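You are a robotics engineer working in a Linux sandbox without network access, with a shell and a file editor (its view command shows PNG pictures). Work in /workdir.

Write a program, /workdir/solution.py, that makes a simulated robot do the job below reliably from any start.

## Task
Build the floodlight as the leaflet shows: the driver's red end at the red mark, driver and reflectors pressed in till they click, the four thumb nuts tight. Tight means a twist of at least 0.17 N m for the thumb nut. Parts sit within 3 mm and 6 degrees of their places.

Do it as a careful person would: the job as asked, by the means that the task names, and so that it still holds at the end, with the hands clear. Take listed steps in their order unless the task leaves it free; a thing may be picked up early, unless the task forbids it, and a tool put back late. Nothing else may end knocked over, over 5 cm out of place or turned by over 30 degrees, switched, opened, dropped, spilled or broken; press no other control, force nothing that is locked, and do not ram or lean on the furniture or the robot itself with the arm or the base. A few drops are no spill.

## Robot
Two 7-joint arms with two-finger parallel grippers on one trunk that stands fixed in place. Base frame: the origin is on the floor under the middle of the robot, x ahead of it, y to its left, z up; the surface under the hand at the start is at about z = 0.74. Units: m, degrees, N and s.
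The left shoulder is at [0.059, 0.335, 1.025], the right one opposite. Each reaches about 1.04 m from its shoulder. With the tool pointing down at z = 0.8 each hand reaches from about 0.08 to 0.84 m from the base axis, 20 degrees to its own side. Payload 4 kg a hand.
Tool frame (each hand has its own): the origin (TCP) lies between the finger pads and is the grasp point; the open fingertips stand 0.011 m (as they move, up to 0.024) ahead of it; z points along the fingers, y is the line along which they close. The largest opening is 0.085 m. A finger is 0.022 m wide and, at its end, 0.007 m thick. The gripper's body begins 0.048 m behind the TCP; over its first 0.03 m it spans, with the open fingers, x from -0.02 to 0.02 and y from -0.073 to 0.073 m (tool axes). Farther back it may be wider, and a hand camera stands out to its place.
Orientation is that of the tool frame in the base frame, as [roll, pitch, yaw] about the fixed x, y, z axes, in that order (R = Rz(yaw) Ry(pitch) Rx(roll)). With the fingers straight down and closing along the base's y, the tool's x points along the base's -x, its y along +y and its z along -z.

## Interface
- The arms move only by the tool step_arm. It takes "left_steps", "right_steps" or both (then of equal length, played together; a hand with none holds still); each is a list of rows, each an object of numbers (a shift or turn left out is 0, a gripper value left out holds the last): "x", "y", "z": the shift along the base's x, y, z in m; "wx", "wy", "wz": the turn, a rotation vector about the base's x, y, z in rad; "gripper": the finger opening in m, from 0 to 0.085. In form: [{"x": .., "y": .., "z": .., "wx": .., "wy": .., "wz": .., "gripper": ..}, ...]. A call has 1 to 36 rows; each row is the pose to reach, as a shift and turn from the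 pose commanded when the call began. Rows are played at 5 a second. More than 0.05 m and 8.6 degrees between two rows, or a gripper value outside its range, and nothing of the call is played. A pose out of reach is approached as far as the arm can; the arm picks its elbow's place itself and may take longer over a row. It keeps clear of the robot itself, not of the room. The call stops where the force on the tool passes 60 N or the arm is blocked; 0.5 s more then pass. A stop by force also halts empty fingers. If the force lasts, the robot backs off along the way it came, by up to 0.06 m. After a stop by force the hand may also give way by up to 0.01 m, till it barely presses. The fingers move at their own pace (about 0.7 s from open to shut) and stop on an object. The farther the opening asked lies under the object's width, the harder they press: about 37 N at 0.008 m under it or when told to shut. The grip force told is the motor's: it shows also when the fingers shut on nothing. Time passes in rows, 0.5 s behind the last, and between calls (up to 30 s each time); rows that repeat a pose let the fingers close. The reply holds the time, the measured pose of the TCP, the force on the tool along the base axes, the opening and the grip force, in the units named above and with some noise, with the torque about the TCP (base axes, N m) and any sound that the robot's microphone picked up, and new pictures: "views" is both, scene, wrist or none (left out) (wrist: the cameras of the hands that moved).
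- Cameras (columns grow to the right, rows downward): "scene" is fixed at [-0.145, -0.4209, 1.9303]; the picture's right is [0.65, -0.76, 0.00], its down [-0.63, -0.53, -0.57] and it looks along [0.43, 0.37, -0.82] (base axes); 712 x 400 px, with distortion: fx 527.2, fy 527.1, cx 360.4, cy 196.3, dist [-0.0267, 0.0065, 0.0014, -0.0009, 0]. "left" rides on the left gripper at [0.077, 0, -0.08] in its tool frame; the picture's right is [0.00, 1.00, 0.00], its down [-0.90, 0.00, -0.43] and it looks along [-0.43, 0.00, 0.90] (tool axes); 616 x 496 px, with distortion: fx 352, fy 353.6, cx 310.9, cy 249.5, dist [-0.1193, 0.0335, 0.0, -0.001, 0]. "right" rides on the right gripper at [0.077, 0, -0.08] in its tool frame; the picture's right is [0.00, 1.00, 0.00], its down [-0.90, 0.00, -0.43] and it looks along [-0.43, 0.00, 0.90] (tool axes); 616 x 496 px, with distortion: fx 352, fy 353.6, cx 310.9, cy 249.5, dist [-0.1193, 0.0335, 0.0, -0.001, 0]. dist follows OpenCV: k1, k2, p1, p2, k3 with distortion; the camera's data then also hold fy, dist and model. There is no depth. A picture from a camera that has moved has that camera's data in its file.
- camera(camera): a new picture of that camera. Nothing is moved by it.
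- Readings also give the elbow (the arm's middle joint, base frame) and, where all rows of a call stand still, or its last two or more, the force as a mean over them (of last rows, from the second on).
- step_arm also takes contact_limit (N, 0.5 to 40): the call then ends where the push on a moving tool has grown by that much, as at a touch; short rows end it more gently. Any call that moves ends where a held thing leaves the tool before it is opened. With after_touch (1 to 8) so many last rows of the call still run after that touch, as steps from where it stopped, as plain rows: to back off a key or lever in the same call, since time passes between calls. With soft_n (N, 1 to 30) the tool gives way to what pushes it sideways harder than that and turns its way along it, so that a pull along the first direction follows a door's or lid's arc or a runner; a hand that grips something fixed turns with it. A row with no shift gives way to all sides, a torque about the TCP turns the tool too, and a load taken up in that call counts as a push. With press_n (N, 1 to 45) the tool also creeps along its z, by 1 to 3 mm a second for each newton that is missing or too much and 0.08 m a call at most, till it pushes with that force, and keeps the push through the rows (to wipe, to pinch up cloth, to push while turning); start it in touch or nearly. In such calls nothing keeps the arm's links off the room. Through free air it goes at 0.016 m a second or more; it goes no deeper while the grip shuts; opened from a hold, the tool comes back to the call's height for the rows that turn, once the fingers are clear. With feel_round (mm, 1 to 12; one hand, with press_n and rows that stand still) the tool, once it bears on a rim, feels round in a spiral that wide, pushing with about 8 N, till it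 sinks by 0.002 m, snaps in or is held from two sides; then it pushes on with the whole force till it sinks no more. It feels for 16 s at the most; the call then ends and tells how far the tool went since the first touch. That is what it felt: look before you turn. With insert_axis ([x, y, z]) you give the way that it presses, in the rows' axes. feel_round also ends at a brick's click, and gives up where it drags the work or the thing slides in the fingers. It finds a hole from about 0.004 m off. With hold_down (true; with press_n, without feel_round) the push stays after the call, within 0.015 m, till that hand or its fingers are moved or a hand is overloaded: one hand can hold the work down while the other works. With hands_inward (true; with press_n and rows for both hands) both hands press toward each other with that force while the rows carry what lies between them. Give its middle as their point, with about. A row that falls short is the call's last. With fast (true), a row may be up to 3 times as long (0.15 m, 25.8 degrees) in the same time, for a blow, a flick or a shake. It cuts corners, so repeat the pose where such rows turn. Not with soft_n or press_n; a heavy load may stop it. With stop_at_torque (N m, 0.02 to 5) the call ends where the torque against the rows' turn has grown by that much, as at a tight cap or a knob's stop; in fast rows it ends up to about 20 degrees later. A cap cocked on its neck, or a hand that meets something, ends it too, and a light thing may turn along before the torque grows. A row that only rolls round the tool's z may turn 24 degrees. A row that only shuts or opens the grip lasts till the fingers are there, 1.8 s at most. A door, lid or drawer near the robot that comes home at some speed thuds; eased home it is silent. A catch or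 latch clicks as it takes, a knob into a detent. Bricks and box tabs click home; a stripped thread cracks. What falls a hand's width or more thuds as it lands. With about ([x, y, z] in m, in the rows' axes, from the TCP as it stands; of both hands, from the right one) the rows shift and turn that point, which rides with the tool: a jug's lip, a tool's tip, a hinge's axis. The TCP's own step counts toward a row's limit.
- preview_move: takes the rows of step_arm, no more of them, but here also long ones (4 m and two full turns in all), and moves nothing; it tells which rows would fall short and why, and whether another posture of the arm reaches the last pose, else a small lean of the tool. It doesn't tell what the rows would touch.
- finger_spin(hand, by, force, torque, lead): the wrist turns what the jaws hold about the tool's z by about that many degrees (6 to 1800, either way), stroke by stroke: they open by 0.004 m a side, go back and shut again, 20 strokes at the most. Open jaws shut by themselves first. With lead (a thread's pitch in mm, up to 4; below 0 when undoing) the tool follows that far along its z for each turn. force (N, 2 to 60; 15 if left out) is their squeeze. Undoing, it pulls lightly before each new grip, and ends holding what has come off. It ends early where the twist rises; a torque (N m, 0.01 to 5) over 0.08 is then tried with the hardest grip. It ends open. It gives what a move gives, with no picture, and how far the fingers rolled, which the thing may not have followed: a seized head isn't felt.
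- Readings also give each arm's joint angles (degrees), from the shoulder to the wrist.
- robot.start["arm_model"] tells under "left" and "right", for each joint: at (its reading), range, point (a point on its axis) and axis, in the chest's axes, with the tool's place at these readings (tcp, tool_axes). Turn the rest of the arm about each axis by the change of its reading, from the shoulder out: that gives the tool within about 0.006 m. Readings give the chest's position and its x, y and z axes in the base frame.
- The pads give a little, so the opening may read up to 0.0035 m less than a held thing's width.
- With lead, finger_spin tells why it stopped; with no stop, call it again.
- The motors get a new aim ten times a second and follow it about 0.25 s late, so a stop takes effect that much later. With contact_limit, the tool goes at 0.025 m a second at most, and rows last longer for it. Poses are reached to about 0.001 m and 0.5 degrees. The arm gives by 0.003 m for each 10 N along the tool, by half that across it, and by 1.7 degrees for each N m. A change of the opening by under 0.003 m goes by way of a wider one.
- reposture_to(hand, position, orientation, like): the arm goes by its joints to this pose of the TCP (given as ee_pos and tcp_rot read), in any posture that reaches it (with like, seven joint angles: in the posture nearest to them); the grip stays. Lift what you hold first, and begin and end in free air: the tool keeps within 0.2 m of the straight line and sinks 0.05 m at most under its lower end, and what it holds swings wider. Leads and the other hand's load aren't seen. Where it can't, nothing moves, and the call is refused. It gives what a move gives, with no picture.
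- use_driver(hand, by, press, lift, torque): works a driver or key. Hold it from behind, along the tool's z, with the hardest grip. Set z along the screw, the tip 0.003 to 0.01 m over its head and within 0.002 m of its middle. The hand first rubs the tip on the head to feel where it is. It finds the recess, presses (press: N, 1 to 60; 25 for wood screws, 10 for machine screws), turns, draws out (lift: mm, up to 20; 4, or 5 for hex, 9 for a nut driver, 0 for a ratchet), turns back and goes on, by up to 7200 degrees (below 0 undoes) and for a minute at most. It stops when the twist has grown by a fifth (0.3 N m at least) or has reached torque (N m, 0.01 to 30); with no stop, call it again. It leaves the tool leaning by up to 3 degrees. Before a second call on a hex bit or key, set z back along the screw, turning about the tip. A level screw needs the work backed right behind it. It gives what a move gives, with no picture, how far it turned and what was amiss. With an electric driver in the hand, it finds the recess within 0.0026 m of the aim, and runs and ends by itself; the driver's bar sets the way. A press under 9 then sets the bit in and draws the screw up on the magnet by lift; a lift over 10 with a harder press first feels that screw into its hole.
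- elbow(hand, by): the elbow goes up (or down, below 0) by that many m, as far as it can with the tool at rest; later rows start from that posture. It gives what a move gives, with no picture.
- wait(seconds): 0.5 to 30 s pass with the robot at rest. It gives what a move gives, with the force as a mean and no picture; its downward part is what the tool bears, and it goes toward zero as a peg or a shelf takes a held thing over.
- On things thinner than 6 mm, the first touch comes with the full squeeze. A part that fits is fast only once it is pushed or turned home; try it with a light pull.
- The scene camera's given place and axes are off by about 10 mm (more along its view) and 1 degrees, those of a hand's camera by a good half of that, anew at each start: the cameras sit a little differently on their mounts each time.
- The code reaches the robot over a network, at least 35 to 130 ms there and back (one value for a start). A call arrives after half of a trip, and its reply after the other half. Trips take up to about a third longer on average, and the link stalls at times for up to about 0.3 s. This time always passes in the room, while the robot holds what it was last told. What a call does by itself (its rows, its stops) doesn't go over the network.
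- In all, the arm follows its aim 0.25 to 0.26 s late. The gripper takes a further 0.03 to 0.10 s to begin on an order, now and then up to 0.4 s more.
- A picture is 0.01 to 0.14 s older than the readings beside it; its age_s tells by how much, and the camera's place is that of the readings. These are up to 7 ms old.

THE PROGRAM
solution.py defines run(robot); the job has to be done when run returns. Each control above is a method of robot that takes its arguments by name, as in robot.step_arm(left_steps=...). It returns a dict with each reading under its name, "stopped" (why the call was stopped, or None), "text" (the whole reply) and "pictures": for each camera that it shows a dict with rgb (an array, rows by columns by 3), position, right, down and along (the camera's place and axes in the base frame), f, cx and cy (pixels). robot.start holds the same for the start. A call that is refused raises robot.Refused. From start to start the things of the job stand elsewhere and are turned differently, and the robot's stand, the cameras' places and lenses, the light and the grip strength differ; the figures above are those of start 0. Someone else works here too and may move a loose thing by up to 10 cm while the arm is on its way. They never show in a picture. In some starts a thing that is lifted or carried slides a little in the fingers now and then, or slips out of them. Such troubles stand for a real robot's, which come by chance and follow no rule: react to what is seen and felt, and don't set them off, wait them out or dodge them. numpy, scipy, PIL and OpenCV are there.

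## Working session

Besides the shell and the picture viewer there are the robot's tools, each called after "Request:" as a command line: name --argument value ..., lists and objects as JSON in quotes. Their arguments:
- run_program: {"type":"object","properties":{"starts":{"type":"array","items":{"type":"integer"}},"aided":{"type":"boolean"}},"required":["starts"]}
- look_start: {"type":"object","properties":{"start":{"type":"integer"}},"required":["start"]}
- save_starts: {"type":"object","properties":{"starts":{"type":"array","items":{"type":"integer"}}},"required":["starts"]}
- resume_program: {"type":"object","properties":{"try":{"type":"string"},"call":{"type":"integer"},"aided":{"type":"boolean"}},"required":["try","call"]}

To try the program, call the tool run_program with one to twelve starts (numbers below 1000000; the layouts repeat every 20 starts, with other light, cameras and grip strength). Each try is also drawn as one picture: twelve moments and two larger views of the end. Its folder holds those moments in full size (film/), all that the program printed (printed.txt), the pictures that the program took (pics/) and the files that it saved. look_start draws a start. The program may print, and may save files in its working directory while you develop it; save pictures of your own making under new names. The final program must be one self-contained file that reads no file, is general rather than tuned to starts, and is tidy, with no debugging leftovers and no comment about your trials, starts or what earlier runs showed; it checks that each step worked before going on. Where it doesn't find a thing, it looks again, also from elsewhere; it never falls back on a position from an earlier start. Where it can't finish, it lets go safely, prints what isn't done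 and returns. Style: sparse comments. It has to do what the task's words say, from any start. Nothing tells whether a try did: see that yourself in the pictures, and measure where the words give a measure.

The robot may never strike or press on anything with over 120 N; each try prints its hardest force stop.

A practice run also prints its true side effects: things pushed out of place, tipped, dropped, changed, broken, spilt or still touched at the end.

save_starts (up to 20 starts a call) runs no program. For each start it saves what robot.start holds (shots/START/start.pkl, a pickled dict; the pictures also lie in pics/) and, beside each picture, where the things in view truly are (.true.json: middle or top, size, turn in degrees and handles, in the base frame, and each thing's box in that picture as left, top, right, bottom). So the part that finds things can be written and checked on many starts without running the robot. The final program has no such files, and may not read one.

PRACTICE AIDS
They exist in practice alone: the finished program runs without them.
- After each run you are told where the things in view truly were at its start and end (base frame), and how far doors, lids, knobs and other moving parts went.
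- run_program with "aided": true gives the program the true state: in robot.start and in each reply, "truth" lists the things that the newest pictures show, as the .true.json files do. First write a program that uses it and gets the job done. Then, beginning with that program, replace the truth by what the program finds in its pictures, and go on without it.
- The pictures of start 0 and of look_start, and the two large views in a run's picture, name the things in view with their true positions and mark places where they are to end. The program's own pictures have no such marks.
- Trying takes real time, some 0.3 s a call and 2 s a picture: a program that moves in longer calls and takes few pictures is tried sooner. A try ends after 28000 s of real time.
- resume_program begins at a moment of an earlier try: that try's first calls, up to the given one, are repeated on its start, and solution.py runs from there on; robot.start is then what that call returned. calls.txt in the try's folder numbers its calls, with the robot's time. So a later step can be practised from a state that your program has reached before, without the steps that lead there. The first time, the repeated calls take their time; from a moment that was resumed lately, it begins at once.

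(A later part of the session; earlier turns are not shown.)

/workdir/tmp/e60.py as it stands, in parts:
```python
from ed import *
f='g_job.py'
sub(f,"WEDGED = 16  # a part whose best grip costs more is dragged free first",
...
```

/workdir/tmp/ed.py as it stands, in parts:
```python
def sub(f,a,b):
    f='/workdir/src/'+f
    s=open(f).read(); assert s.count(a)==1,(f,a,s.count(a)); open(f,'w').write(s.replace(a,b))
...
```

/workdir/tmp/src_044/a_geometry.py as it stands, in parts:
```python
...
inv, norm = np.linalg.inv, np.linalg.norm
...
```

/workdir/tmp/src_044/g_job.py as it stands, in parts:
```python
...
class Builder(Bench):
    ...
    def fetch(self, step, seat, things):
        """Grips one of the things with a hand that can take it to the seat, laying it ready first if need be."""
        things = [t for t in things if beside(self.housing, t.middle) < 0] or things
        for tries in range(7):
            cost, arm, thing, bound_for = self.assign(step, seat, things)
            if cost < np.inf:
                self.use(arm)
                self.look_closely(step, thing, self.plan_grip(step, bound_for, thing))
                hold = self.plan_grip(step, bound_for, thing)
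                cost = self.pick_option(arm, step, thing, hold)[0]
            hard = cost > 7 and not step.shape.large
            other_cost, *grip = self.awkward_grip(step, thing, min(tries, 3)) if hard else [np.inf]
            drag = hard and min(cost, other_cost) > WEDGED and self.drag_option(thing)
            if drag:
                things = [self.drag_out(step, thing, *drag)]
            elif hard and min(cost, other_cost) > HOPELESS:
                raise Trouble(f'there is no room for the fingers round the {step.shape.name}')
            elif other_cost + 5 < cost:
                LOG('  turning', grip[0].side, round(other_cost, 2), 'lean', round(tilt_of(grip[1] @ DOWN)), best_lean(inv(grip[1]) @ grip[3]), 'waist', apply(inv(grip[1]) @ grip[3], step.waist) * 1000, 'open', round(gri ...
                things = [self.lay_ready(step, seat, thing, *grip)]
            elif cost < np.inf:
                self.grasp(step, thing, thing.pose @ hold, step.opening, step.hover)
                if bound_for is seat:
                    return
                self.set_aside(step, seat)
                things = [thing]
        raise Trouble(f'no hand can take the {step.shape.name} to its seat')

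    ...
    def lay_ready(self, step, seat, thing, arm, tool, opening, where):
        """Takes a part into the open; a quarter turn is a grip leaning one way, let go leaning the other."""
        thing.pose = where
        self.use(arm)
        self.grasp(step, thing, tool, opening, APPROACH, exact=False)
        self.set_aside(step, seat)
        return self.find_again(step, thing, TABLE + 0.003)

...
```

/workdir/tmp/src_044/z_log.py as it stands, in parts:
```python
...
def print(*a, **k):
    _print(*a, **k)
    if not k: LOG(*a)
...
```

```bash
cd /workdir/tmp && python3 - <<'E'
from ed import *
f='g_job.py'
sub(f,"        for tries in range(7):\n            cost, arm, thing, bound_for","        regrips = 0\n        for _ in range(7):\n            cost, arm, thing, bound_for")
sub(f,"min(tries, 3)","min(regrips, 3)")
sub(f,"                things = [self.lay_ready(step, seat, thing, *grip)]\n","                things, regrips = [self.lay_ready(step, seat, thing, *grip)], regrips + 1\n")
E
cd .. && ./build.sh final && grep -nE 'LOG|TRUE|CALLS|tries' solution.py; cp solution.py tmp/solution_044.py; rm -rf tmp/src_044; cp -r src tmp/src_044; sed -n '/def fetch/,/def plan_grip/p' solution.py
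```

```text
889:        for tries in range(7):
890:            miss, slack = twist(inv(self.pose) @ goal), within * (1 + tries / 4)
893:            miss *= 0.65 if tries else 1
    def fetch(self, step, seat, things):
        """Grips one of the things with a hand that can take it to the seat, laying it ready first if need be."""
        things = [t for t in things if beside(self.housing, t.middle) < 0] or things
        regrips = 0
        for _ in range(7):
            cost, arm, thing, bound_for = self.assign(step, seat, things)
            if cost < np.inf:
                self.use(arm)
                self.look_closely(step, thing, self.plan_grip(step, bound_for, thing))
                hold = self.plan_grip(step, bound_for, thing)
                cost = self.pick_option(arm, step, thing, hold)[0]
            hard = cost > 7 and not step.shape.large
            other_cost, *grip = self.awkward_grip(step, thing, min(regrips, 3)) if hard else [np.inf]
            drag = hard and min(cost, other_cost) > WEDGED and self.drag_option(thing)
            if drag:
                things = [self.drag_out(step, thing, *drag)]
            elif hard and min(cost, other_cost) > HOPELESS:
                raise Trouble(f'there is no room for the fingers round the {step.shape.name}')
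            elif other_cost + 5 < cost:
                things, regrips = [self.lay_ready(step, seat, thing, *grip)], regrips + 1
            elif cost < np.inf:
                self.grasp(step, thing, thing.pose @ hold, step.opening, step.hover)
                if bound_for is seat:
                    return
                self.set_aside(step, seat)
                things = [thing]
        raise Trouble(f'no hand can take the {step.shape.name} to its seat')

    def plan_grip(self, step, seat, thing):
```

Request:
run_program --starts '[101,102,103,104,105,106,107,108,109,110]'

```text
start 101: the program ran to its end; ended at 1777 s after 612 calls; force stops 0; side effects: none; picture: runs/044_start101/film.png
truly, at the start (base frame, m): floodlight housing middle [0.462, 0.156, 0.772], turned -146.0 degrees; led module middle [0.445, -0.043, 0.759], turned -90.0 degrees; led module middle [0.445, -0.115, 0.759], turned -90.0 degrees; led module middle [0.445, -0.187, 0.759], turned -90.0 degrees; seal frame middle [0.322, 0.472, 0.76], turned -96.0 degrees; glazed cover middle [0.496, 0.476, 0.778], turned -90.0 degrees; led driver middle [0.529, -0.08, 0.758], turned 68.0 degrees; reflector cup middle [0.265, 0.275, 0.749], turned 44.0 degrees; reflector cup middle [0.256, 0.128, 0.749], turned -18.0 degrees; reflector cup middle [0.462, -0.284, 0.749], turned 151.0 degrees; thumb nut middle [0.243, 0.021, 0.748], turned 142.0 degrees; thumb nut middle [0.314, -0.104, 0.754], turned 85.0 degrees; thumb nut middle [0.379, -0.119, 0.754], turned 63.0 degrees; thumb nut middle [0.383, -0.21, 0.754], turned -140.0 degrees; address label middle [0.545, -0.395, 0.815], turned -90.0 degrees; label feeder middle [0.571, -0.395, 0.777], turned -90.0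 degrees
truly, at the end (base frame, m): floodlight housing middle [0.461, 0.156, 0.772], turned -146.0 degrees; led module middle [0.482, 0.214, 0.763], turned -146.0 degrees; led module middle [0.441, 0.185, 0.763], turned -146.0 degrees; led module middle [0.399, 0.157, 0.763], turned -146.0 degrees; seal frame middle [0.454, 0.167, 0.788], turned -146.0 degrees; glazed cover middle [0.452, 0.167, 0.811], turned -146.0 degrees; led driver middle [0.473, 0.138, 0.77], turned -146.0 degrees; reflector cup middle [0.441, 0.185, 0.776], turned -50.0 degrees; reflector cup middle [0.482, 0.214, 0.776], turned -59.0 degrees; reflector cup middle [0.399, 0.157, 0.776], turned 94.0 degrees; thumb nut middle [0.558, 0.165, 0.805], turned 158.0 degrees; thumb nut middle [0.415, 0.069, 0.805], turned 127.0 degrees; thumb nut middle [0.491, 0.266, 0.805], turned 123.0 degrees; thumb nut middle [0.348, 0.17, 0.805], turned -97.0 degrees; floodlight cover board middle [0.397, 0.464, 0.749], turned -96.0 degrees; red banana plug middle [0.469, -0.71, 0.746], turned 0.0 degrees
A thumb nut is tight at 0.34 N m.
A thumb nut is tight at 0.31 N m.
A thumb nut is tight at 0.34 N m.
A thumb nut is tight at 0.30 N m.
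The floodlight is built.

start 102: the program ran to its end; ended at 3713 s after 1163 calls; force stops 0; side effects: none; picture: runs/044_start102/film.png
truly, at the start (base frame, m): floodlight housing middle [0.408, 0.238, 0.772], turned 10.0 degrees; led module middle [0.487, -0.012, 0.759], turned -94.0 degrees; led module middle [0.482, -0.084, 0.759], turned -94.0 degrees; led module middle [0.476, -0.156, 0.759], turned -94.0 degrees; seal frame middle [0.4, 0.512, 0.76], turned -91.0 degrees; glazed cover middle [0.564, 0.51, 0.778], turned -91.0 degrees; led driver middle [0.553, -0.089, 0.758], turned -94.0 degrees; reflector cup middle [0.582, 0.092, 0.749], turned -88.0 degrees; reflector cup middle [0.469, 0.083, 0.749], turned 32.0 degrees; reflector cup middle [0.393, -0.206, 0.749], turned 47.0 degrees; thumb nut middle [0.385, 0.085, 0.748], turned -131.0 degrees; thumb nut middle [0.318, -0.04, 0.754], turned 140.0 degrees; thumb nut middle [0.332, -0.1, 0.754], turned 86.0 degrees; thumb nut middle [0.399, -0.127, 0.754], turned -88.0 degrees; address label middle [0.595, -0.345, 0.815], turned -90.0 degrees; floodlight parts board middle [0.442, -0.081, 0.747], turned -94.0 degrees
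truly, at the end (base frame, m): floodlight housing middle [0.407, 0.238, 0.772], turned 10.0 degrees; led module middle [0.413, 0.203, 0.763], turned -170.0 degrees; led module middle [0.462, 0.211, 0.763], turned -171.0 degrees; led module middle [0.364, 0.194, 0.763], turned 9.0 degrees; seal frame middle [0.409, 0.224, 0.788], turned 10.0 degrees; glazed cover middle [0.409, 0.224, 0.811], turned 10.0 degrees; led driver middle [0.403, 0.26, 0.77], turned 10.0 degrees; reflector cup middle [0.413, 0.203, 0.776], turned -176.0 degrees; reflector cup middle [0.364, 0.194, 0.776], turned 116.0 degrees; reflector cup middle [0.462, 0.211, 0.776], turned 175.0 degrees; thumb nut middle [0.504, 0.178, 0.805], turned -124.0 degrees; thumb nut middle [0.314, 0.27, 0.805], turned 134.0 degrees; thumb nut middle [0.335, 0.15, 0.805], turned 78.0 degrees; thumb nut middle [0.484, 0.299, 0.805], turned -16.0 degrees; floodlight cover board middle [0.476, 0.511, 0.749], turned -91.0 degrees; red banana plug middle [0.519, -0.661, 0.746], turned 0.0 degrees
Looking again: the right hand lost its part.
Looking again: the right hand lost its part.
Looking again: the fingers did not close on the LED module.
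Looking again: the left hand lost its part.
Looking again: the left hand lost its part.
Looking again: the left hand lost its part.
A thumb nut is tight at 0.18 N m.
A thumb nut is tight at 0.21 N m.
A thumb nut is tight at 0.28 N m.
Looking again: no thumb nut is to be seen.
A thumb nut is tight at 0.26 N m.
The floodlight is built.

start 103: the program ran to its end; ended at 2318 s after 767 calls; force stops 0; side effects: none; picture: runs/044_start103/film.png
truly, at the start (base frame, m): floodlight housing middle [0.466, 0.203, 0.772], turned -110.0 degrees; led module middle [0.434, 0.007, 0.759], turned -92.0 degrees; led module middle [0.431, -0.065, 0.759], turned -92.0 degrees; led module middle [0.429, -0.137, 0.759], turned -92.0 degrees; seal frame middle [0.326, 0.478, 0.76], turned -79.0 degrees; glazed cover middle [0.487, 0.51, 0.778], turned -79.0 degrees; led driver middle [0.602, -0.055, 0.752], turned 107.0 degrees; reflector cup middle [0.359, -0.282, 0.749], turned -84.0 degrees; reflector cup middle [0.362, 0.009, 0.755], turned -69.0 degrees; reflector cup middle [0.498, -0.051, 0.755], turned -34.0 degrees; thumb nut middle [0.249, 0.235, 0.748], turned -61.0 degrees; thumb nut middle [0.296, 0.015, 0.754], turned -178.0 degrees; thumb nut middle [0.251, -0.024, 0.754], turned -56.0 degrees; thumb nut middle [0.349, -0.122, 0.754], turned -158.0 degrees; address label middle [0.545, -0.345, 0.815], turned -90.0 degrees; floodlight parts board middle [0.391, -0.064, 0.747], turned -92.0 degrees
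truly, at the end (base frame, m): floodlight housing middle [0.466, 0.201, 0.772], turned -110.0 degrees; led module middle [0.449, 0.261, 0.763], turned -110.0 degrees; led module middle [0.432, 0.214, 0.763], turned -110.0 degrees; led module middle [0.415, 0.167, 0.763], turned 70.0 degrees; seal frame middle [0.453, 0.206, 0.788], turned -109.0 degrees; glazed cover middle [0.454, 0.206, 0.811], turned -110.0 degrees; led driver middle [0.487, 0.194, 0.77], turned -110.0 degrees; reflector cup middle [0.415, 0.167, 0.776], turned -81.0 degrees; reflector cup middle [0.449, 0.261, 0.776], turned -74.0 degrees; reflector cup middle [0.432, 0.214, 0.776], turned -37.0 degrees; thumb nut middle [0.367, 0.146, 0.805], turned -55.0 degrees; thumb nut middle [0.424, 0.308, 0.805], turned -104.0 degrees; thumb nut middle [0.539, 0.267, 0.805], turned 56.0 degrees; thumb nut middle [0.481, 0.105, 0.805], turned -150.0 degrees; floodlight cover board middle [0.401, 0.493, 0.749], turned -79.0 degrees; red banana plug middle [0.469, -0.66, 0.746], turned 0.0 degrees
Looking again: the right hand lost its part.
Looking again: the left hand lost its part.
Looking again: the right hand lost its part.
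A thumb nut is tight at 0.33 N m.
A thumb nut is tight at 0.24 N m.
A thumb nut is tight at 0.30 N m.
A thumb nut is tight at 0.27 N m.
The floodlight is built.

start 104: the program ran to its end; ended at 1894 s after 660 calls; force stops 0; side effects: none; picture: runs/044_start104/film.png
truly, at the start (base frame, m): floodlight housing middle [0.441, 0.235, 0.772], turned -169.0 degrees; led module middle [0.528, -0.01, 0.759], turned -90.0 degrees; led module middle [0.528, -0.082, 0.759], turned -90.0 degrees; led module middle [0.528, -0.154, 0.759], turned -90.0 degrees; seal frame middle [0.406, 0.494, 0.76], turned -89.0 degrees; glazed cover middle [0.591, 0.525, 0.778], turned 90.0 degrees; led driver middle [0.6, -0.082, 0.758], turned -90.0 degrees; reflector cup middle [0.407, 0.089, 0.749], turned -127.0 degrees; reflector cup middle [0.636, 0.234, 0.749], turned 147.0 degrees; reflector cup middle [0.437, -0.125, 0.755], turned 165.0 degrees; thumb nut middle [0.414, 0.009, 0.754], turned 44.0 degrees; thumb nut middle [0.38, -0.055, 0.754], turned 90.0 degrees; thumb nut middle [0.38, -0.109, 0.754], turned 90.0 degrees; thumb nut middle [0.56, -0.263, 0.748], turned 121.0 degrees; address label middle [0.645, -0.345, 0.815], turned -90.0 degrees; floodlight parts board middle [0.488, -0.082, 0.747], turned -90.0 degrees
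truly, at the end (base frame, m): floodlight housing middle [0.441, 0.235, 0.772], turned -170.0 degrees; led module middle [0.484, 0.279, 0.763], turned 10.0 degrees; led module middle [0.434, 0.27, 0.763], turned 10.0 degrees; led module middle [0.385, 0.262, 0.763], turned 10.0 degrees; seal frame middle [0.438, 0.249, 0.788], turned 10.0 degrees; glazed cover middle [0.437, 0.249, 0.811], turned -170.0 degrees; led driver middle [0.444, 0.213, 0.77], turned -170.0 degrees; reflector cup middle [0.434, 0.27, 0.776], turned -20.0 degrees; reflector cup middle [0.484, 0.279, 0.776], turned -136.0 degrees; reflector cup middle [0.385, 0.262, 0.776], turned -78.0 degrees; thumb nut middle [0.533, 0.203, 0.805], turned 58.0 degrees; thumb nut middle [0.364, 0.174, 0.805], turned 116.0 degrees; thumb nut middle [0.513, 0.323, 0.805], turned 156.0 degrees; thumb nut middle [0.343, 0.295, 0.805], turned 146.0 degrees; floodlight cover board middle [0.482, 0.495, 0.749], turned -89.0 degrees; red banana plug middle [0.569, -0.66, 0.746], turned 0.0 degrees
Looking again: the reflector is no longer between the fingers.
A thumb nut is tight at 0.35 N m.
A thumb nut is tight at 0.34 N m.
A thumb nut is tight at 0.31 N m.
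A thumb nut is tight at 0.34 N m.
The floodlight is built.

start 105: the program ran to its end; ended at 1767 s after 606 calls; force stops 0; side effects: none; picture: runs/044_start105/film.png
truly, at the start (base frame, m): floodlight housing middle [0.505, 0.195, 0.772], turned -111.0 degrees; led module middle [0.495, 0.007, 0.759], turned -90.0 degrees; led module middle [0.495, -0.065, 0.759], turned -90.0 degrees; led module middle [0.495, -0.137, 0.759], turned -90.0 degrees; seal frame middle [0.381, 0.505, 0.76], turned -95.0 degrees; glazed cover middle [0.599, 0.572, 0.774], turned 60.0 degrees; led driver middle [0.598, -0.117, 0.758], turned 95.0 degrees; reflector cup middle [0.331, 0.196, 0.749], turned -155.0 degrees; reflector cup middle [0.572, 0.025, 0.755], turned 111.0 degrees; reflector cup middle [0.331, -0.233, 0.749], turned -144.0 degrees; thumb nut middle [0.304, 0.025, 0.754], turned 50.0 degrees; thumb nut middle [0.305, -0.077, 0.754], turned 41.0 degrees; thumb nut middle [0.347, -0.092, 0.754], turned 90.0 degrees; thumb nut middle [0.41, -0.24, 0.748], turned 140.0 degrees; address label middle [0.595, -0.345, 0.815], turned -90.0 degrees; label feeder middle [0.621, -0.345, 0.777], turned -90.0 degrees
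truly, at the end (base frame, m): floodlight housing middle [0.504, 0.193, 0.772], turned -112.0 degrees; led module middle [0.49, 0.253, 0.763], turned -112.0 degrees; led module middle [0.47, 0.207, 0.763], turned -112.0 degrees; led module middle [0.452, 0.16, 0.763], turned -112.0 degrees; seal frame middle [0.492, 0.197, 0.788], turned -112.0 degrees; glazed cover middle [0.491, 0.198, 0.811], turned 68.0 degrees; led driver middle [0.525, 0.185, 0.77], turned -112.0 degrees; reflector cup middle [0.47, 0.207, 0.776], turned -176.0 degrees; reflector cup middle [0.49, 0.253, 0.776], turned 89.0 degrees; reflector cup middle [0.452, 0.16, 0.776], turned -128.0 degrees; thumb nut middle [0.58, 0.255, 0.805], turned 87.0 degrees; thumb nut middle [0.403, 0.141, 0.805], turned 88.0 degrees; thumb nut middle [0.466, 0.3, 0.805], turned -138.0 degrees; thumb nut middle [0.516, 0.096, 0.805], turned 174.0 degrees; floodlight cover board middle [0.457, 0.499, 0.749], turned -95.0 degrees; red banana plug middle [0.519, -0.66, 0.746], turned 0.0 degrees
A thumb nut is tight at 0.30 N m.
A thumb nut is tight at 0.30 N m.
A thumb nut is tight at 0.31 N m.
A thumb nut is tight at 0.32 N m.
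The floodlight is built.

start 106: the program ran to its end; ended at 1890 s after 660 calls; force stops 0; side effects: none; picture: runs/044_start106/film.png
truly, at the start (base frame, m): floodlight housing middle [0.437, 0.195, 0.772], turned 178.0 degrees; led module middle [0.545, -0.043, 0.759], turned -90.0 degrees; led module middle [0.545, -0.115, 0.759], turned -90.0 degrees; led module middle [0.545, -0.187, 0.759], turned -90.0 degrees; seal frame middle [0.429, 0.415, 0.76], turned -90.0 degrees; glazed cover middle [0.634, 0.367, 0.777], turned -90.0 degrees; led driver middle [0.617, -0.115, 0.758], turned -90.0 degrees; reflector cup middle [0.717, -0.138, 0.749], turned -92.0 degrees; reflector cup middle [0.488, -0.203, 0.755], turned -171.0 degrees; reflector cup middle [0.433, 0.066, 0.749], turned -11.0 degrees; thumb nut middle [0.354, 0.031, 0.748], turned 9.0 degrees; thumb nut middle [0.461, -0.042, 0.754], turned -140.0 degrees; thumb nut middle [0.327, -0.142, 0.748], turned 58.0 degrees; thumb nut middle [0.404, -0.169, 0.754], turned -45.0 degrees; floodlight parts board middle [0.505, -0.115, 0.747], turned -90.0 degrees; address label middle [0.645, -0.395, 0.815], turned -90.0 degrees
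truly, at the end (base frame, m): floodlight housing middle [0.436, 0.195, 0.772], turned 177.0 degrees; led module middle [0.488, 0.228, 0.763], turned -3.0 degrees; led module middle [0.438, 0.231, 0.763], turned -3.0 degrees; led module middle [0.388, 0.234, 0.763], turned -4.0 degrees; seal frame middle [0.436, 0.209, 0.788], turned -3.0 degrees; glazed cover middle [0.437, 0.209, 0.811], turned -3.0 degrees; led driver middle [0.435, 0.173, 0.77], turned 177.0 degrees; reflector cup middle [0.388, 0.234, 0.776], turned 10.0 degrees; reflector cup middle [0.438, 0.231, 0.776], turned -69.0 degrees; reflector cup middle [0.488, 0.228, 0.776], turned 74.0 degrees; thumb nut middle [0.347, 0.153, 0.805], turned 26.0 degrees; thumb nut middle [0.526, 0.265, 0.805], turned -87.0 degrees; thumb nut middle [0.354, 0.274, 0.805], turned 173.0 degrees; thumb nut middle [0.519, 0.143, 0.805], turned -19.0 degrees; floodlight cover board middle [0.505, 0.415, 0.749], turned -90.0 degrees; red banana plug middle [0.569, -0.71, 0.746], turned 0.0 degrees
Looking again: the reflector is no longer between the fingers.
A thumb nut is tight at 0.30 N m.
A thumb nut is tight at 0.33 N m.
A thumb nut is tight at 0.34 N m.
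A thumb nut is tight at 0.34 N m.
The floodlight is built.

start 107: the program ran to its end; ended at 1802 s after 617 calls; force stops 0; side effects: none; picture: runs/044_start107/film.png
truly, at the start (base frame, m): floodlight housing middle [0.542, 0.06, 0.772], turned -19.0 degrees; led module middle [0.545, -0.143, 0.759], turned -90.0 degrees; led module middle [0.545, -0.215, 0.759], turned -90.0 degrees; led module middle [0.545, -0.287, 0.759], turned -90.0 degrees; seal frame middle [0.433, 0.338, 0.76], turned -92.0 degrees; glazed cover middle [0.653, 0.394, 0.777], turned 177.0 degrees; led driver middle [0.631, -0.254, 0.758], turned 115.0 degrees; reflector cup middle [0.425, -0.428, 0.749], turned -62.0 degrees; reflector cup middle [0.511, -0.4, 0.749], turned -53.0 degrees; reflector cup middle [0.469, -0.287, 0.755], turned 90.0 degrees; thumb nut middle [0.327, -0.022, 0.748], turned -124.0 degrees; thumb nut middle [0.447, -0.118, 0.754], turned 36.0 degrees; thumb nut middle [0.42, -0.244, 0.754], turned -110.0 degrees; thumb nut middle [0.397, -0.296, 0.754], turned 90.0 degrees; address label middle [0.645, -0.495, 0.815], turned -90.0 degrees; label feeder middle [0.671, -0.495, 0.777], turned -90.0 degrees
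truly, at the end (base frame, m): floodlight housing middle [0.542, 0.062, 0.772], turned -20.0 degrees; led module middle [0.482, 0.045, 0.763], turned -20.0 degrees; led module middle [0.529, 0.028, 0.763], turned -20.0 degrees; led module middle [0.576, 0.01, 0.763], turned -20.0 degrees; seal frame middle [0.537, 0.048, 0.788], turned -20.0 degrees; glazed cover middle [0.537, 0.049, 0.811], turned 160.0 degrees; led driver middle [0.549, 0.082, 0.77], turned -20.0 degrees; reflector cup middle [0.576, 0.01, 0.776], turned 53.0 degrees; reflector cup middle [0.482, 0.045, 0.776], turned 54.0 degrees; reflector cup middle [0.529, 0.028, 0.776], turned -178.0 degrees; thumb nut middle [0.638, 0.076, 0.805], turned -86.0 degrees; thumb nut middle [0.597, -0.039, 0.805], turned 76.0 degrees; thumb nut middle [0.435, 0.02, 0.805], turned -79.0 degrees; thumb nut middle [0.477, 0.135, 0.805], turned 112.0 degrees; address label middle [0.645, -0.495, 0.815], turned -90.0 degrees
A thumb nut is tight at 0.34 N m.
A thumb nut is tight at 0.34 N m.
A thumb nut is tight at 0.32 N m.
A thumb nut is tight at 0.38 N m.
The floodlight is built.

start 108: the program ran to its end; ended at 1953 s after 665 calls; force stops 0; side effects: none; picture: runs/044_start108/film.png
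truly, at the start (base frame, m): floodlight housing middle [0.34, 0.032, 0.772], turned -76.0 degrees; led module middle [0.445, -0.143, 0.759], turned -90.0 degrees; led module middle [0.445, -0.215, 0.759], turned -90.0 degrees; led module middle [0.445, -0.287, 0.759], turned -90.0 degrees; seal frame middle [0.321, 0.337, 0.76], turned -93.0 degrees; glazed cover middle [0.484, 0.329, 0.778], turned -93.0 degrees; led driver middle [0.506, -0.185, 0.758], turned 83.0 degrees; reflector cup middle [0.57, 0.093, 0.749], turned -40.0 degrees; reflector cup middle [0.513, -0.366, 0.749], turned 166.0 degrees; reflector cup middle [0.41, -0.366, 0.749], turned 100.0 degrees; thumb nut middle [0.23, -0.152, 0.75], turned 165.0 degrees; thumb nut middle [0.252, -0.218, 0.754], turned -33.0 degrees; thumb nut middle [0.29, -0.268, 0.754], turned -95.0 degrees; thumb nut middle [0.315, -0.427, 0.748], turned 170.0 degrees; address label middle [0.545, -0.495, 0.815], turned -90.0 degrees; label feeder middle [0.571, -0.495, 0.777], turned -90.0 degrees
truly, at the end (base frame, m): floodlight housing middle [0.34, 0.033, 0.772], turned -76.0 degrees; led module middle [0.292, 0.072, 0.763], turned -76.0 degrees; led module middle [0.305, 0.024, 0.763], turned -76.0 degrees; led module middle [0.317, -0.025, 0.763], turned -76.0 degrees; seal frame middle [0.326, 0.029, 0.788], turned -75.0 degrees; glazed cover middle [0.325, 0.03, 0.811], turned -75.0 degrees; led driver middle [0.361, 0.038, 0.77], turned -76.0 degrees; reflector cup middle [0.305, 0.024, 0.776], turned -33.0 degrees; reflector cup middle [0.317, -0.025, 0.776], turned 180.0 degrees; reflector cup middle [0.292, 0.072, 0.776], turned 151.0 degrees; thumb nut middle [0.364, 0.128, 0.805], turned -100.0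 degrees; thumb nut middle [0.288, -0.069, 0.805], turned -32.0 degrees; thumb nut middle [0.406, -0.039, 0.805], turned -58.0 degrees; thumb nut middle [0.245, 0.097, 0.805], turned -84.0 degrees; address label middle [0.545, -0.495, 0.815], turned -90.0 degrees; label feeder middle [0.571, -0.495, 0.777], turned -90.0 degrees
A thumb nut is tight at 0.35 N m.
A thumb nut is tight at 0.32 N m.
Looking again: the thumb nut has turned in the fingers.
A thumb nut is tight at 0.33 N m.
A thumb nut is tight at 0.35 N m.
The floodlight is built.

start 109: the program ran to its end; ended at 1976 s after 643 calls; force stops 0; side effects: none; picture: runs/044_start109/film.png
truly, at the start (base frame, m): floodlight housing middle [0.566, 0.025, 0.772], turned 176.0 degrees; led module middle [0.548, -0.146, 0.759], turned -87.0 degrees; led module middle [0.551, -0.218, 0.759], turned -87.0 degrees; led module middle [0.554, -0.29, 0.759], turned -87.0 degrees; seal frame middle [0.439, 0.386, 0.76], turned -101.0 degrees; glazed cover middle [0.687, 0.402, 0.776], turned -108.0 degrees; led driver middle [0.608, -0.184, 0.758], turned 78.0 degrees; reflector cup middle [0.369, -0.396, 0.749], turned 118.0 degrees; reflector cup middle [0.648, -0.29, 0.755], turned -77.0 degrees; reflector cup middle [0.386, 0.072, 0.749], turned -72.0 degrees; thumb nut middle [0.468, -0.144, 0.754], turned 163.0 degrees; thumb nut middle [0.336, -0.237, 0.75], turned -14.0 degrees; thumb nut middle [0.388, -0.262, 0.754], turned -136.0 degrees; thumb nut middle [0.431, -0.308, 0.754], turned 93.0 degrees; address label middle [0.645, -0.495, 0.815], turned -90.0 degrees; floodlight leaflet middle [0.828, 0.018, 0.873], turned -90.0 degrees
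truly, at the end (base frame, m): floodlight housing middle [0.565, 0.024, 0.772], turned 175.0 degrees; led module middle [0.617, 0.056, 0.763], turned -5.0 degrees; led module middle [0.568, 0.06, 0.763], turned -5.0 degrees; led module middle [0.518, 0.065, 0.763], turned -5.0 degrees; seal frame middle [0.566, 0.038, 0.788], turned -5.0 degrees; glazed cover middle [0.566, 0.038, 0.811], turned -5.0 degrees; led driver middle [0.563, 0.002, 0.77], turned 175.0 degrees; reflector cup middle [0.518, 0.065, 0.776], turned -112.0 degrees; reflector cup middle [0.568, 0.06, 0.776], turned 31.0 degrees; reflector cup middle [0.617, 0.056, 0.776], turned 20.0 degrees; thumb nut middle [0.475, -0.015, 0.805], turned 172.0 degrees; thumb nut middle [0.485, 0.106, 0.805], turned 66.0 degrees; thumb nut middle [0.657, 0.092, 0.805], turned -94.0 degrees; thumb nut middle [0.646, -0.03, 0.805], turned 91.0 degrees; address label middle [0.645, -0.495, 0.815], turned -90.0 degrees; floodlight cover board middle [0.514, 0.372, 0.749], turned -101.0 degrees
A thumb nut is tight at 0.32 N m.
A thumb nut is tight at 0.34 N m.
A thumb nut is tight at 0.31 N m.
A thumb nut is tight at 0.32 N m.
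The floodlight is built.

start 110: the program ran to its end; ended at 1786 s after 596 calls; force stops 0; side effects: none; picture: runs/044_start110/film.png
truly, at the start (base frame, m): floodlight housing middle [0.428, 0.166, 0.772], turned -93.0 degrees; led module middle [0.437, -0.046, 0.759], turned -89.0 degrees; led module middle [0.439, -0.118, 0.759], turned -89.0 degrees; led module middle [0.44, -0.19, 0.759], turned -89.0 degrees; seal frame middle [0.306, 0.43, 0.76], turned -93.0 degrees; glazed cover middle [0.5, 0.485, 0.777], turned 94.0 degrees; led driver middle [0.605, -0.042, 0.752], turned -68.0 degrees; reflector cup middle [0.257, -0.052, 0.755], turned 122.0 degrees; reflector cup middle [0.285, 0.22, 0.749], turned -36.0 degrees; reflector cup middle [0.586, 0.076, 0.749], turned 134.0 degrees; thumb nut middle [0.394, 0.023, 0.748], turned 71.0 degrees; thumb nut middle [0.34, -0.117, 0.754], turned -161.0 degrees; thumb nut middle [0.255, -0.134, 0.754], turned 11.0 degrees; thumb nut middle [0.378, -0.187, 0.754], turned -86.0 degrees; floodlight leaflet middle [0.76, 0.17, 0.873], turned -90.0 degrees; floodlight parts board middle [0.399, -0.119, 0.747], turned -89.0 degrees
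truly, at the end (base frame, m): floodlight housing middle [0.429, 0.165, 0.772], turned -93.0 degrees; led module middle [0.396, 0.217, 0.763], turned -93.0 degrees; led module middle [0.392, 0.167, 0.763], turned -93.0 degrees; led module middle [0.389, 0.117, 0.763], turned -93.0 degrees; seal frame middle [0.415, 0.166, 0.788], turned -93.0 degrees; glazed cover middle [0.415, 0.166, 0.811], turned 87.0 degrees; led driver middle [0.45, 0.164, 0.77], turned -93.0 degrees; reflector cup middle [0.396, 0.217, 0.776], turned 149.0 degrees; reflector cup middle [0.389, 0.117, 0.776], turned -77.0 degrees; reflector cup middle [0.392, 0.167, 0.776], turned 124.0 degrees; thumb nut middle [0.48, 0.248, 0.805], turned 112.0 degrees; thumb nut middle [0.358, 0.255, 0.805], turned -94.0 degrees; thumb nut middle [0.349, 0.083, 0.805], turned 108.0 degrees; thumb nut middle [0.471, 0.076, 0.805], turned -53.0 degrees; floodlight cover board middle [0.382, 0.427, 0.749], turned -93.0 degrees; red banana plug middle [0.469, -0.711, 0.746], turned 0.0 degrees
A thumb nut is tight at 0.33 N m.
A thumb nut is tight at 0.33 N m.
A thumb nut is tight at 0.35 N m.
A thumb nut is tight at 0.36 N m.
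The floodlight is built.
```

View /workdir/runs/044_start102/film.png

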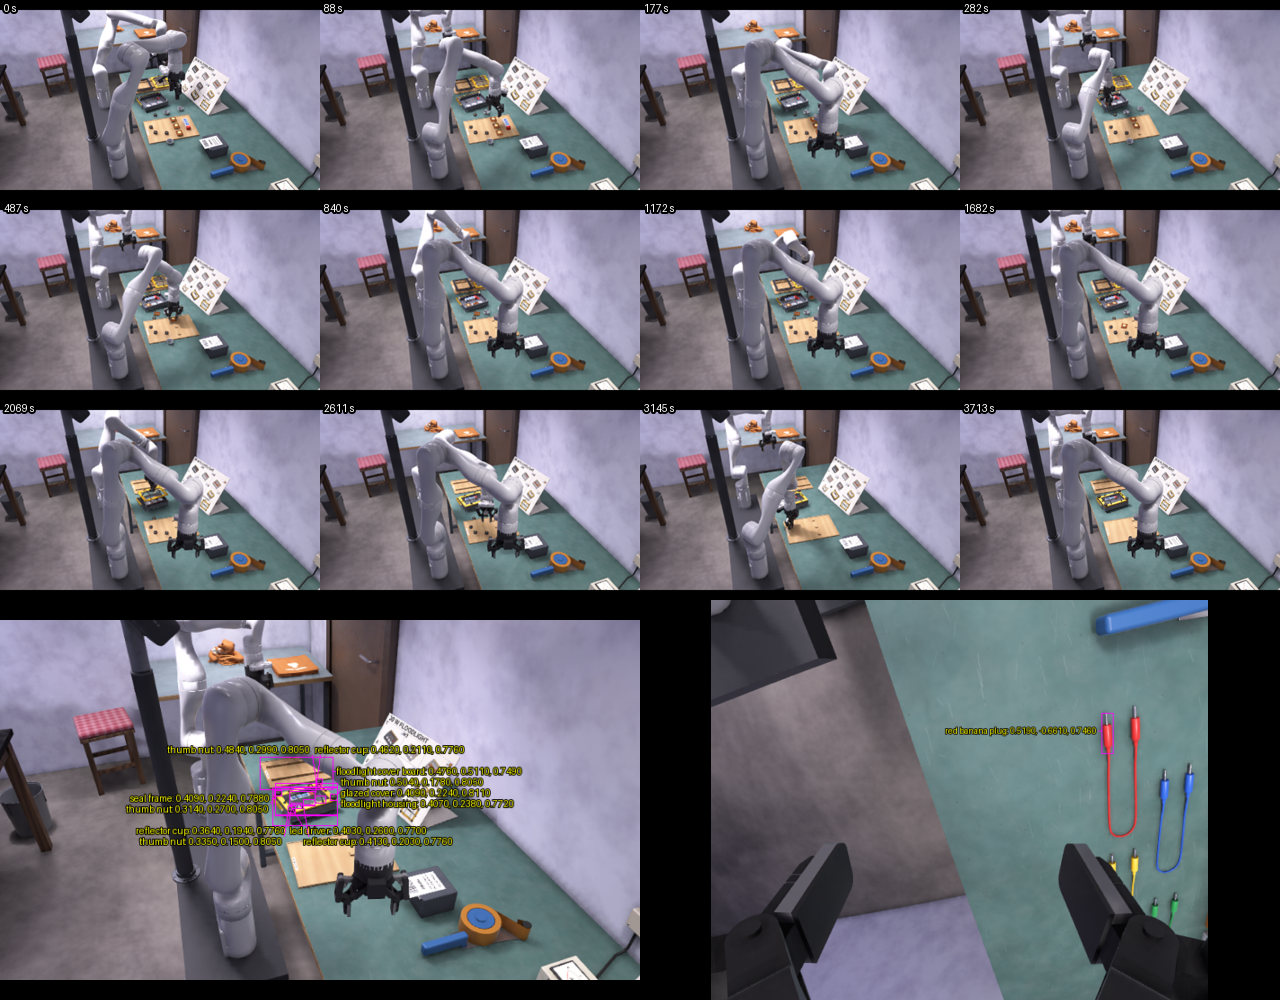

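```bash
cd /workdir; sed -n '/def turn(/,/def spin/p;/def spin/,+45p' src/e_arm.py | head -80; grep -n finger_spin runs/044_start102/calls.txt | cut -c1-200; sed -n 1,3p runs/044_start102/calls.txt | cut -c1-300
```

```text
    def turn(self, degrees, rows, **options):
        """Turns clockwise about the fingers' axis."""
        self.play([self.pose @ at(yaw=degrees * (k + 1) / rows) for k in range(rows)], **options)

    def grip(self, gap):
        self.play([self.pose] * 3, gap)

    def wait(self):
        self.read(self.robot.wait(seconds=1))

    def spin(self, degrees, torque):
    def spin(self, degrees, torque):
        """Screws on what is between the fingers; tells whether the torque was met."""
        reply = self.read(self.robot.finger_spin(hand=self.side, by=degrees, torque=torque, lead=1))
        return 'twist' in (reply['stopped'] or '')

    def turn_firmly(self, torque):
        """Turns on in short steps with the hardest grip, up to the torque; gives the twist reached."""
        self.grip(0)
        twists = []
        for _ in range(10):
            self.turn(3, 3)
            twists.append(-self.moment @ self.pose[:3, 2])
            if len(twists) > 2 and np.mean(twists[-3:]) > torque:
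                break
        LOG('  twists', np.round(twists, 2).tolist(), self.squeeze)
        return np.convolve(twists, (0.5, 0.5), 'valid').max()

    def shoot(self):
        return Shot(self.robot.camera(camera=self.side)['pictures'][self.side], self)

    def viewpoint(self, point, distance, wind, lean=0.0):
        """The tool pose that points the camera at the point."""
        T = at(yaw=self.bearing(at(*point)) + self.sign * wind) @ pose(rotvec=(0, -np.radians(lean), 0)) @ DOWN
        T[:3, 3] = point - apply(T @ self.mount, (0, -0.12 * distance, distance))
        return T


928:928 2715.6 s finger_spin
931:931 2788.6 s finger_spin
938:938 2834.4 s finger_spin
991:991 2986.3 s finger_spin
995:995 3060.9 s finger_spin
998:998 3099.1 s finger_spin
1047:1047 3240.6 s finger_spin
1052:1052 3316.1 s finger_spin
1056:1056 3357.7 s finger_spin
1135:1135 3556.4 s finger_spin
1139:1139 3631.0 s finger_spin
1142:1142 3680.9 s finger_spin
1 1.5 s step_arm
2 2.7 s step_arm
3 6.8 s step_arm
```

```bash
cd /workdir && sed -n 936,962p runs/044_start102/calls.txt | tr '\n' ';'; echo; sed -n '/^class Arm/,/def follow/p' src/e_arm.py | head -90; cat > tmp/check044.py <<'E'
import numpy as np
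E={
101:((.461,.156,-146),[(.482,.214,-146),(.441,.185,-146),(.399,.157,-146)],(.454,.167,-146),(.452,.167,-146),(.473,.138,-146),[(.441,.185),(.482,.214),(.399,.157)],[(.558,.165),(.415,.069),(.491,.266),(.348,.17)]),
102:((.407,.238,10),[(.413,.203,-170),(.462,.211,-171),(.364,.194,9)],(.409,.224,10),(.409,.224,10),(.403,.26,10),[(.413,.203),(.364,.194),(.462,.211)],[(.504,.178),(.314,.27),(.335,.15),(.484,.299)]),
103:((.466,.201,-110),[(.449,.261,-110),(.432,.214,-110),(.415,.167,70)],(.453,.206,-109),(.454,.206,-110),(.487,.194,-110),[(.415,.167),(.449,.261),(.432,.214)],[(.367,.146),(.424,.308),(.539,.267),(.481,.105)]),
104:((.441,.235,-170),[(.484,.279,10),(.434,.27,10),(.385,.262,10)],(.438,.249,10),(.437,.249,-170),(.444,.213,-170),[(.434,.27),(.484,.279),(.385,.262)],[(.533,.203),(.364,.174),(.513,.323),(.343,.295)]),
105:((.504,.193,-112),[(.49,.253,-112),(.47,.207,-112),(.452,.16,-112)],(.492,.197,-112),(.491,.198,68),(.525,.185,-112),[(.47,.207),(.49,.253),(.452,.16)],[(.58,.255),(.403,.141),(.466,.3),(.516,.096)]),
106:((.436,.195,177),[(.488,.228,-3),(.438,.231,-3),(.388,.234,-4)],(.436,.209,-3),(.437,.209,-3),(.435,.173,177),[(.388,.234),(.438,.231),(.488,.228)],[(.347,.153),(.526,.265),(.354,.274),(.519,.143)]),
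107:((.542,.062,-20),[(.482,.045,-20),(.529,.028,-20),(.576,.01,-20)],(.537,.048,-20),(.537,.049,160),(.549,.082,-20),[(.576,.01),(.482,.045),(.529,.028)],[(.638,.076),(.597,-.039),(.435,.02),(.477,.135)]),
108:((.34,.033,-76),[(.292,.072,-76),(.305,.024,-76),(.317,-.025,-76)],(.326,.029,-75),(.325,.03,-75),(.361,.038,-76),[(.305,.024),(.317,-.025),(.292,.072)],[(.364,.128),(.288,-.069),(.406,-.039),(.245,.097)]),
109:((.565,.024,175),[(.617,.056,-5),(.568,.06,-5),(.518,.065,-5)],(.566,.038,-5),(.566,.038,-5),(.563,.002,175),[(.518,.065),(.568,.06),(.617,.056)],[(.475,-.015),(.485,.106),(.657,.092),(.646,-.03)]),
110:((.429,.165,-93),[(.396,.217,-93),(.392,.167,-93),(.389,.117,-93)],(.415,.166,-93),(.415,.166,87),(.45,.164,-93),[(.396,.217),(.389,.117),(.392,.167)],[(.48,.248),(.358,.255),(.349,.083),(.471,.076)])}
w=lambda a,p:(a+p/2)%p-p/2
for k,(h,M,s,c,d,C,N) in E.items():
    a=np.radians(h[2]);R=np.array([[np.cos(a),np.sin(a)],[-np.sin(a),np.cos(a)]]);o=np.mean(N,0)
    L=lambda p:R@(np.array(p[:2])-o)*1000
    e=lambda P,S:max(min(np.linalg.norm(L(p)-q) for q in S) for p in P)
    pads=[(x,-22) for x in(-50,0,50)]
    print(k,'mm: mod %.1f cup %.1f seal %.1f cover %.1f nut %.1f'%(e(M,pads),e(C,pads),e([s],[(0,0)]),e([c],[(0,0)]),e(N,[(86*i,61*j) for i in(-1,1) for j in(-1,1)])),'driver',L(d).round(1),
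      'deg',max(abs(w(p[2]-h[2],180)) for p in M+[s,c]),w(d[2]-h[2],360))
E
python3 tmp/check044.py; grep -n "CRADLE_Y" src/b_shapes.py | head -1
```

```text
936 2793.9 s step_arm;937 2795.2 s step_arm;938 2834.4 s finger_spin;939 2834.5 s camera;940 2835.8 s step_arm;941 2837.0 s step_arm;942 2838.7 s step_arm;943 2839.9 s step_arm;944 2841.1 s step_arm;945 2842.3 s step_arm;946 2844.3 s step_arm;947 2845.6 s step_arm;948 2846.8 s step_arm;949 2848.0 s step_arm;950 2849.3 s step_arm;951 2850.5 s step_arm;952 2851.8 s step_arm;953 2853.9 s step_arm;954 2856.2 s step_arm;955 2858.2 s step_arm;956 2858.3 s camera;957 2865.0 s step_arm;958 2871.5 s step_arm;959 2871.6 s camera;960 2874.1 s step_arm;961 2874.2 s camera;962 2877.8 s step_arm;
class Arm:
    def __init__(self, robot, side):
        self.robot, self.side, self.sign = robot, side, 1 if side == 'left' else -1
        model = robot.start['arm_model'][side]
        points = np.array(model['point'])
        self.upper, self.fore = upper, fore = norm(points[3] - points[1]), norm(points[5] - points[3])
        self.shoulder = points[1] + robot.start['chest position']
        self.hand_length = norm(points[5] - model['tcp'])
        self.far, self.near = np.sqrt(upper ** 2 + fore ** 2 + 2 * upper * fore * np.cos(np.radians(model['range'][3])))
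        self.clicked, self.latched, self.asked_gap, self.bias = False, 0, OPEN, np.zeros(6)
        self.read(robot.start)
        self.mount = inv(self.pose) @ camera_pose(robot.start['pictures'][side])
        self.mount_error = np.eye(4)
        self.balance = colour_balance(robot.start['pictures'][side]['rgb'])
        self.rest = self.facing(self.shoulder[0] + 0.26, self.shoulder[1] + 0.26 * self.sign, TABLE + 0.32, 60)

    def read(self, reply):
        def get(name):
            return reply[f'{self.side}_{name}']
        turn = Rotation.from_rotvec(self.bias[3:]) * Rotation.from_euler('xyz', get('tcp_rot'), degrees=True)
        self.pose = pose(self.bias[:3] + get('ee_pos'), turn.as_rotvec())
        self.gap, self.squeeze, self.moment = get('finger_gap'), get('gripper_force'), np.array(get('moment'))
        LOG(setattr(self, 'force', np.array(get('ft_force'))))
        self.joints = get('joint angles')
        self.listen(reply['text'])
        return reply

    def listen(self, text):
        """Keeps count of the latches: each snaps as it takes and pops as it lets go."""
        sounds = ' '.join(re.findall(r'heard:.*', text))
        snaps = sounds.count('snap') + sounds.count('click')
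        self.clicked |= snaps > 0
        self.latched += snaps - sounds.count('pop')

    def reconcile(self, shots):
        """Takes out the small constant offset between the readings and the camera's data."""
        gaps = np.array([twist(inv(shot.reading) @ shot.tool) for shot in shots])
        model = np.vstack([np.c_[shot.reading[:3, :3].T, np.eye(3)] for shot in shots])
        shift, turn = (np.linalg.lstsq(model, gap.ravel(), rcond=0.15)[0] for gap in (gaps[:, :3], gaps[:, 3:]))
        self.bias, self.mount = np.r_[shift[:3], turn[:3]], pose(shift[3:], turn[3:]) @ self.mount
        self.wait()

    @property
    def holding(self):
        return self.squeeze > 5 and self.gap > self.asked_gap + 0.002

    def wrist(self, T):
        return T[:3, 3] - self.hand_length * T[:3, 2] - self.shoulder

    def margin(self, T):
        """How far inside the arm's reach, and in front of the trunk, this tool pose lies."""
        wrist = self.wrist(T)
        return min(norm(wrist) - self.near, self.far - norm(wrist), wrist[0] - 0.1)

    def bend(self, T):
        """The angle between forearm and fingers, with the elbow up."""
        wrist = self.wrist(T)
        d = norm(wrist)
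        rise = np.arcsin(wrist[2] / d) - np.arccos((self.fore ** 2 + d ** 2 - self.upper ** 2) / (2 * self.fore * d))
        return np.degrees(np.arccos(np.r_[unit(wrist[:2]) * np.cos(rise), np.sin(rise)] @ T[:3, 2]))

    def drawn_in(self, T, margin):
        """The tool pose, moved toward the shoulder if it lies too near the end of the reach."""
        wrist = self.wrist(T)
        excess = norm(wrist[:2]) - np.sqrt((self.far - margin) ** 2 - wrist[2] ** 2)
        return at(*unit(wrist[:2]) * -max(0, excess)) @ T

    def bearing(self, T):
        x, y, _ = self.wrist(T)
        return np.degrees(np.arctan2(y, x))

    def wind(self, T):
        """How far the wrist is wound up from facing away from the shoulder; 180 is mid-range."""
        return 175 + wrap(self.sign * (yaw_of(T) - self.bearing(T)) - 175)

    def facing(self, x, y, z, wind):
        return at(x, y, z, self.bearing(at(x, y)) + self.sign * wind) @ DOWN

    def path(self, goals, step):
        """Poses on the way through the goals, turning the way round that the wrist allows."""
        start, poses = self.pose, []
        wound = 180 - self.joints[6]
        wound += wrap(self.wind(start) - wound)
        for goal in goals:
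            turn, swing = wrap(yaw_of(goal) - yaw_of(start)), self.bearing(goal) - self.bearing(start)
            if abs(turn) > 12 or apart(start, goal) > 0.08:
                turn = self.sign * (self.wind(goal) - wound) + swing
            wound += self.sign * (turn - swing)
            lean0, lean1 = (rotvec(at(yaw=-yaw_of(T)) @ T @ DOWN) for T in (start, goal))
            shift = goal[:3, 3] - start[:3, 3]
101 mm: mod 0.8 cup 0.8 seal 1.1 cover 1.1 nut 0.8 driver [-0.1 35.6] deg 0.0 0.0
102 mm: mod 0.4 cup 0.4 seal 0.4 cover 0.4 nut 1.2 driver [ 0.1 36.3] deg 1.0 0.0
103 mm: mod 0.2 cup 0.2 seal 0.6 cover 1.3 nut 1.1 driver [ 0.  36.5] deg 1.0 0.0
104 mm: mod 0.6 cup 0.6 seal 0.4 cover 1.3 nut 1.1 driver [ 0.5 36.2] deg 0.0 0.0
105 mm: mod 1.1 cup 1.1 seal 1.2 cover 0.3 nut 1.1 driver [-0.6 36.2] deg 0.0 0.0
106 mm: mod 0.7 cup 0.7 seal 0.6 cover 0.6 nut 0.8 driver [-0.4 35.8] deg 1.0 0.0
107 mm: mod 0.7 cup 0.7 seal 0.3 cover 1.0 nut 0.4 driver [-0.1 36.1] deg 0.0 0.0
108 mm: mod 0.6 cup 0.6 seal 0.4 cover 1.1 nut 1.2 driver [ 0.  36.3] deg 1.0 0.0
109 mm: mod 0.5 cup 0.5 seal 0.4 cover 0.4 nut 0.6 driver [-0.4 36.4] deg 0.0 0.0
110 mm: mod 1.0 cup 1.0 seal 0.7 cover 0.7 nut 0.4 driver [-0.4 35.5] deg 0.0 0.0
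91:FLOOR, RIM, STUD_TOP, CRADLE_Y = 17.5, 45.5, 63.5, 36.0
```

```bash
cd /workdir && cmp solution.py tmp/solution_044.py && cat > solution.py <<'E'
import numpy as np
def run(robot):
    s=robot.start
    h=min(('left','right'),key=lambda h:s[h+'_ee_pos'][2])
    p=np.array(s[h+'_ee_pos'])
    def yaw():
        T=robot.camera(camera=h)['truth']
        n=min((t for t in T if t['name']=='thumb nut'),key=lambda t:np.linalg.norm(np.array(t['centre'])-p))
        return n['yaw'],n['centre'],[t['yaw'] for t in T if 'housing' in t['name']]
    def rows(r,**k): return robot.step_arm(**{h+'_steps':r},**k)
    print(h,p,s[h+'_finger_gap'],s[h+'_gripper_force'],s[h+'_moment'],yaw())
    for tq in (.17,.17,.2,.24,.28,.32):
        rows([{'gripper':.034}]*3)
        rows([{'wz':np.radians(3*k)} for k in range(1,4)])
        o=rows([{'gripper':0}]*5); m0=o[h+'_moment'][2]; y0=o[h+'_tcp_rot'][2]
        o=rows([{'wz':-np.radians(.8*k)} for k in range(1,25)],stop_at_torque=tq)
        print(tq,'stopped:',o['stopped'],'turned',round(o[h+'_tcp_rot'][2]-y0,1),'moment',m0,o[h+'_moment'][2],yaw())
    rows([{'gripper':.034}]*3)
E
```

```text
(no output)
```

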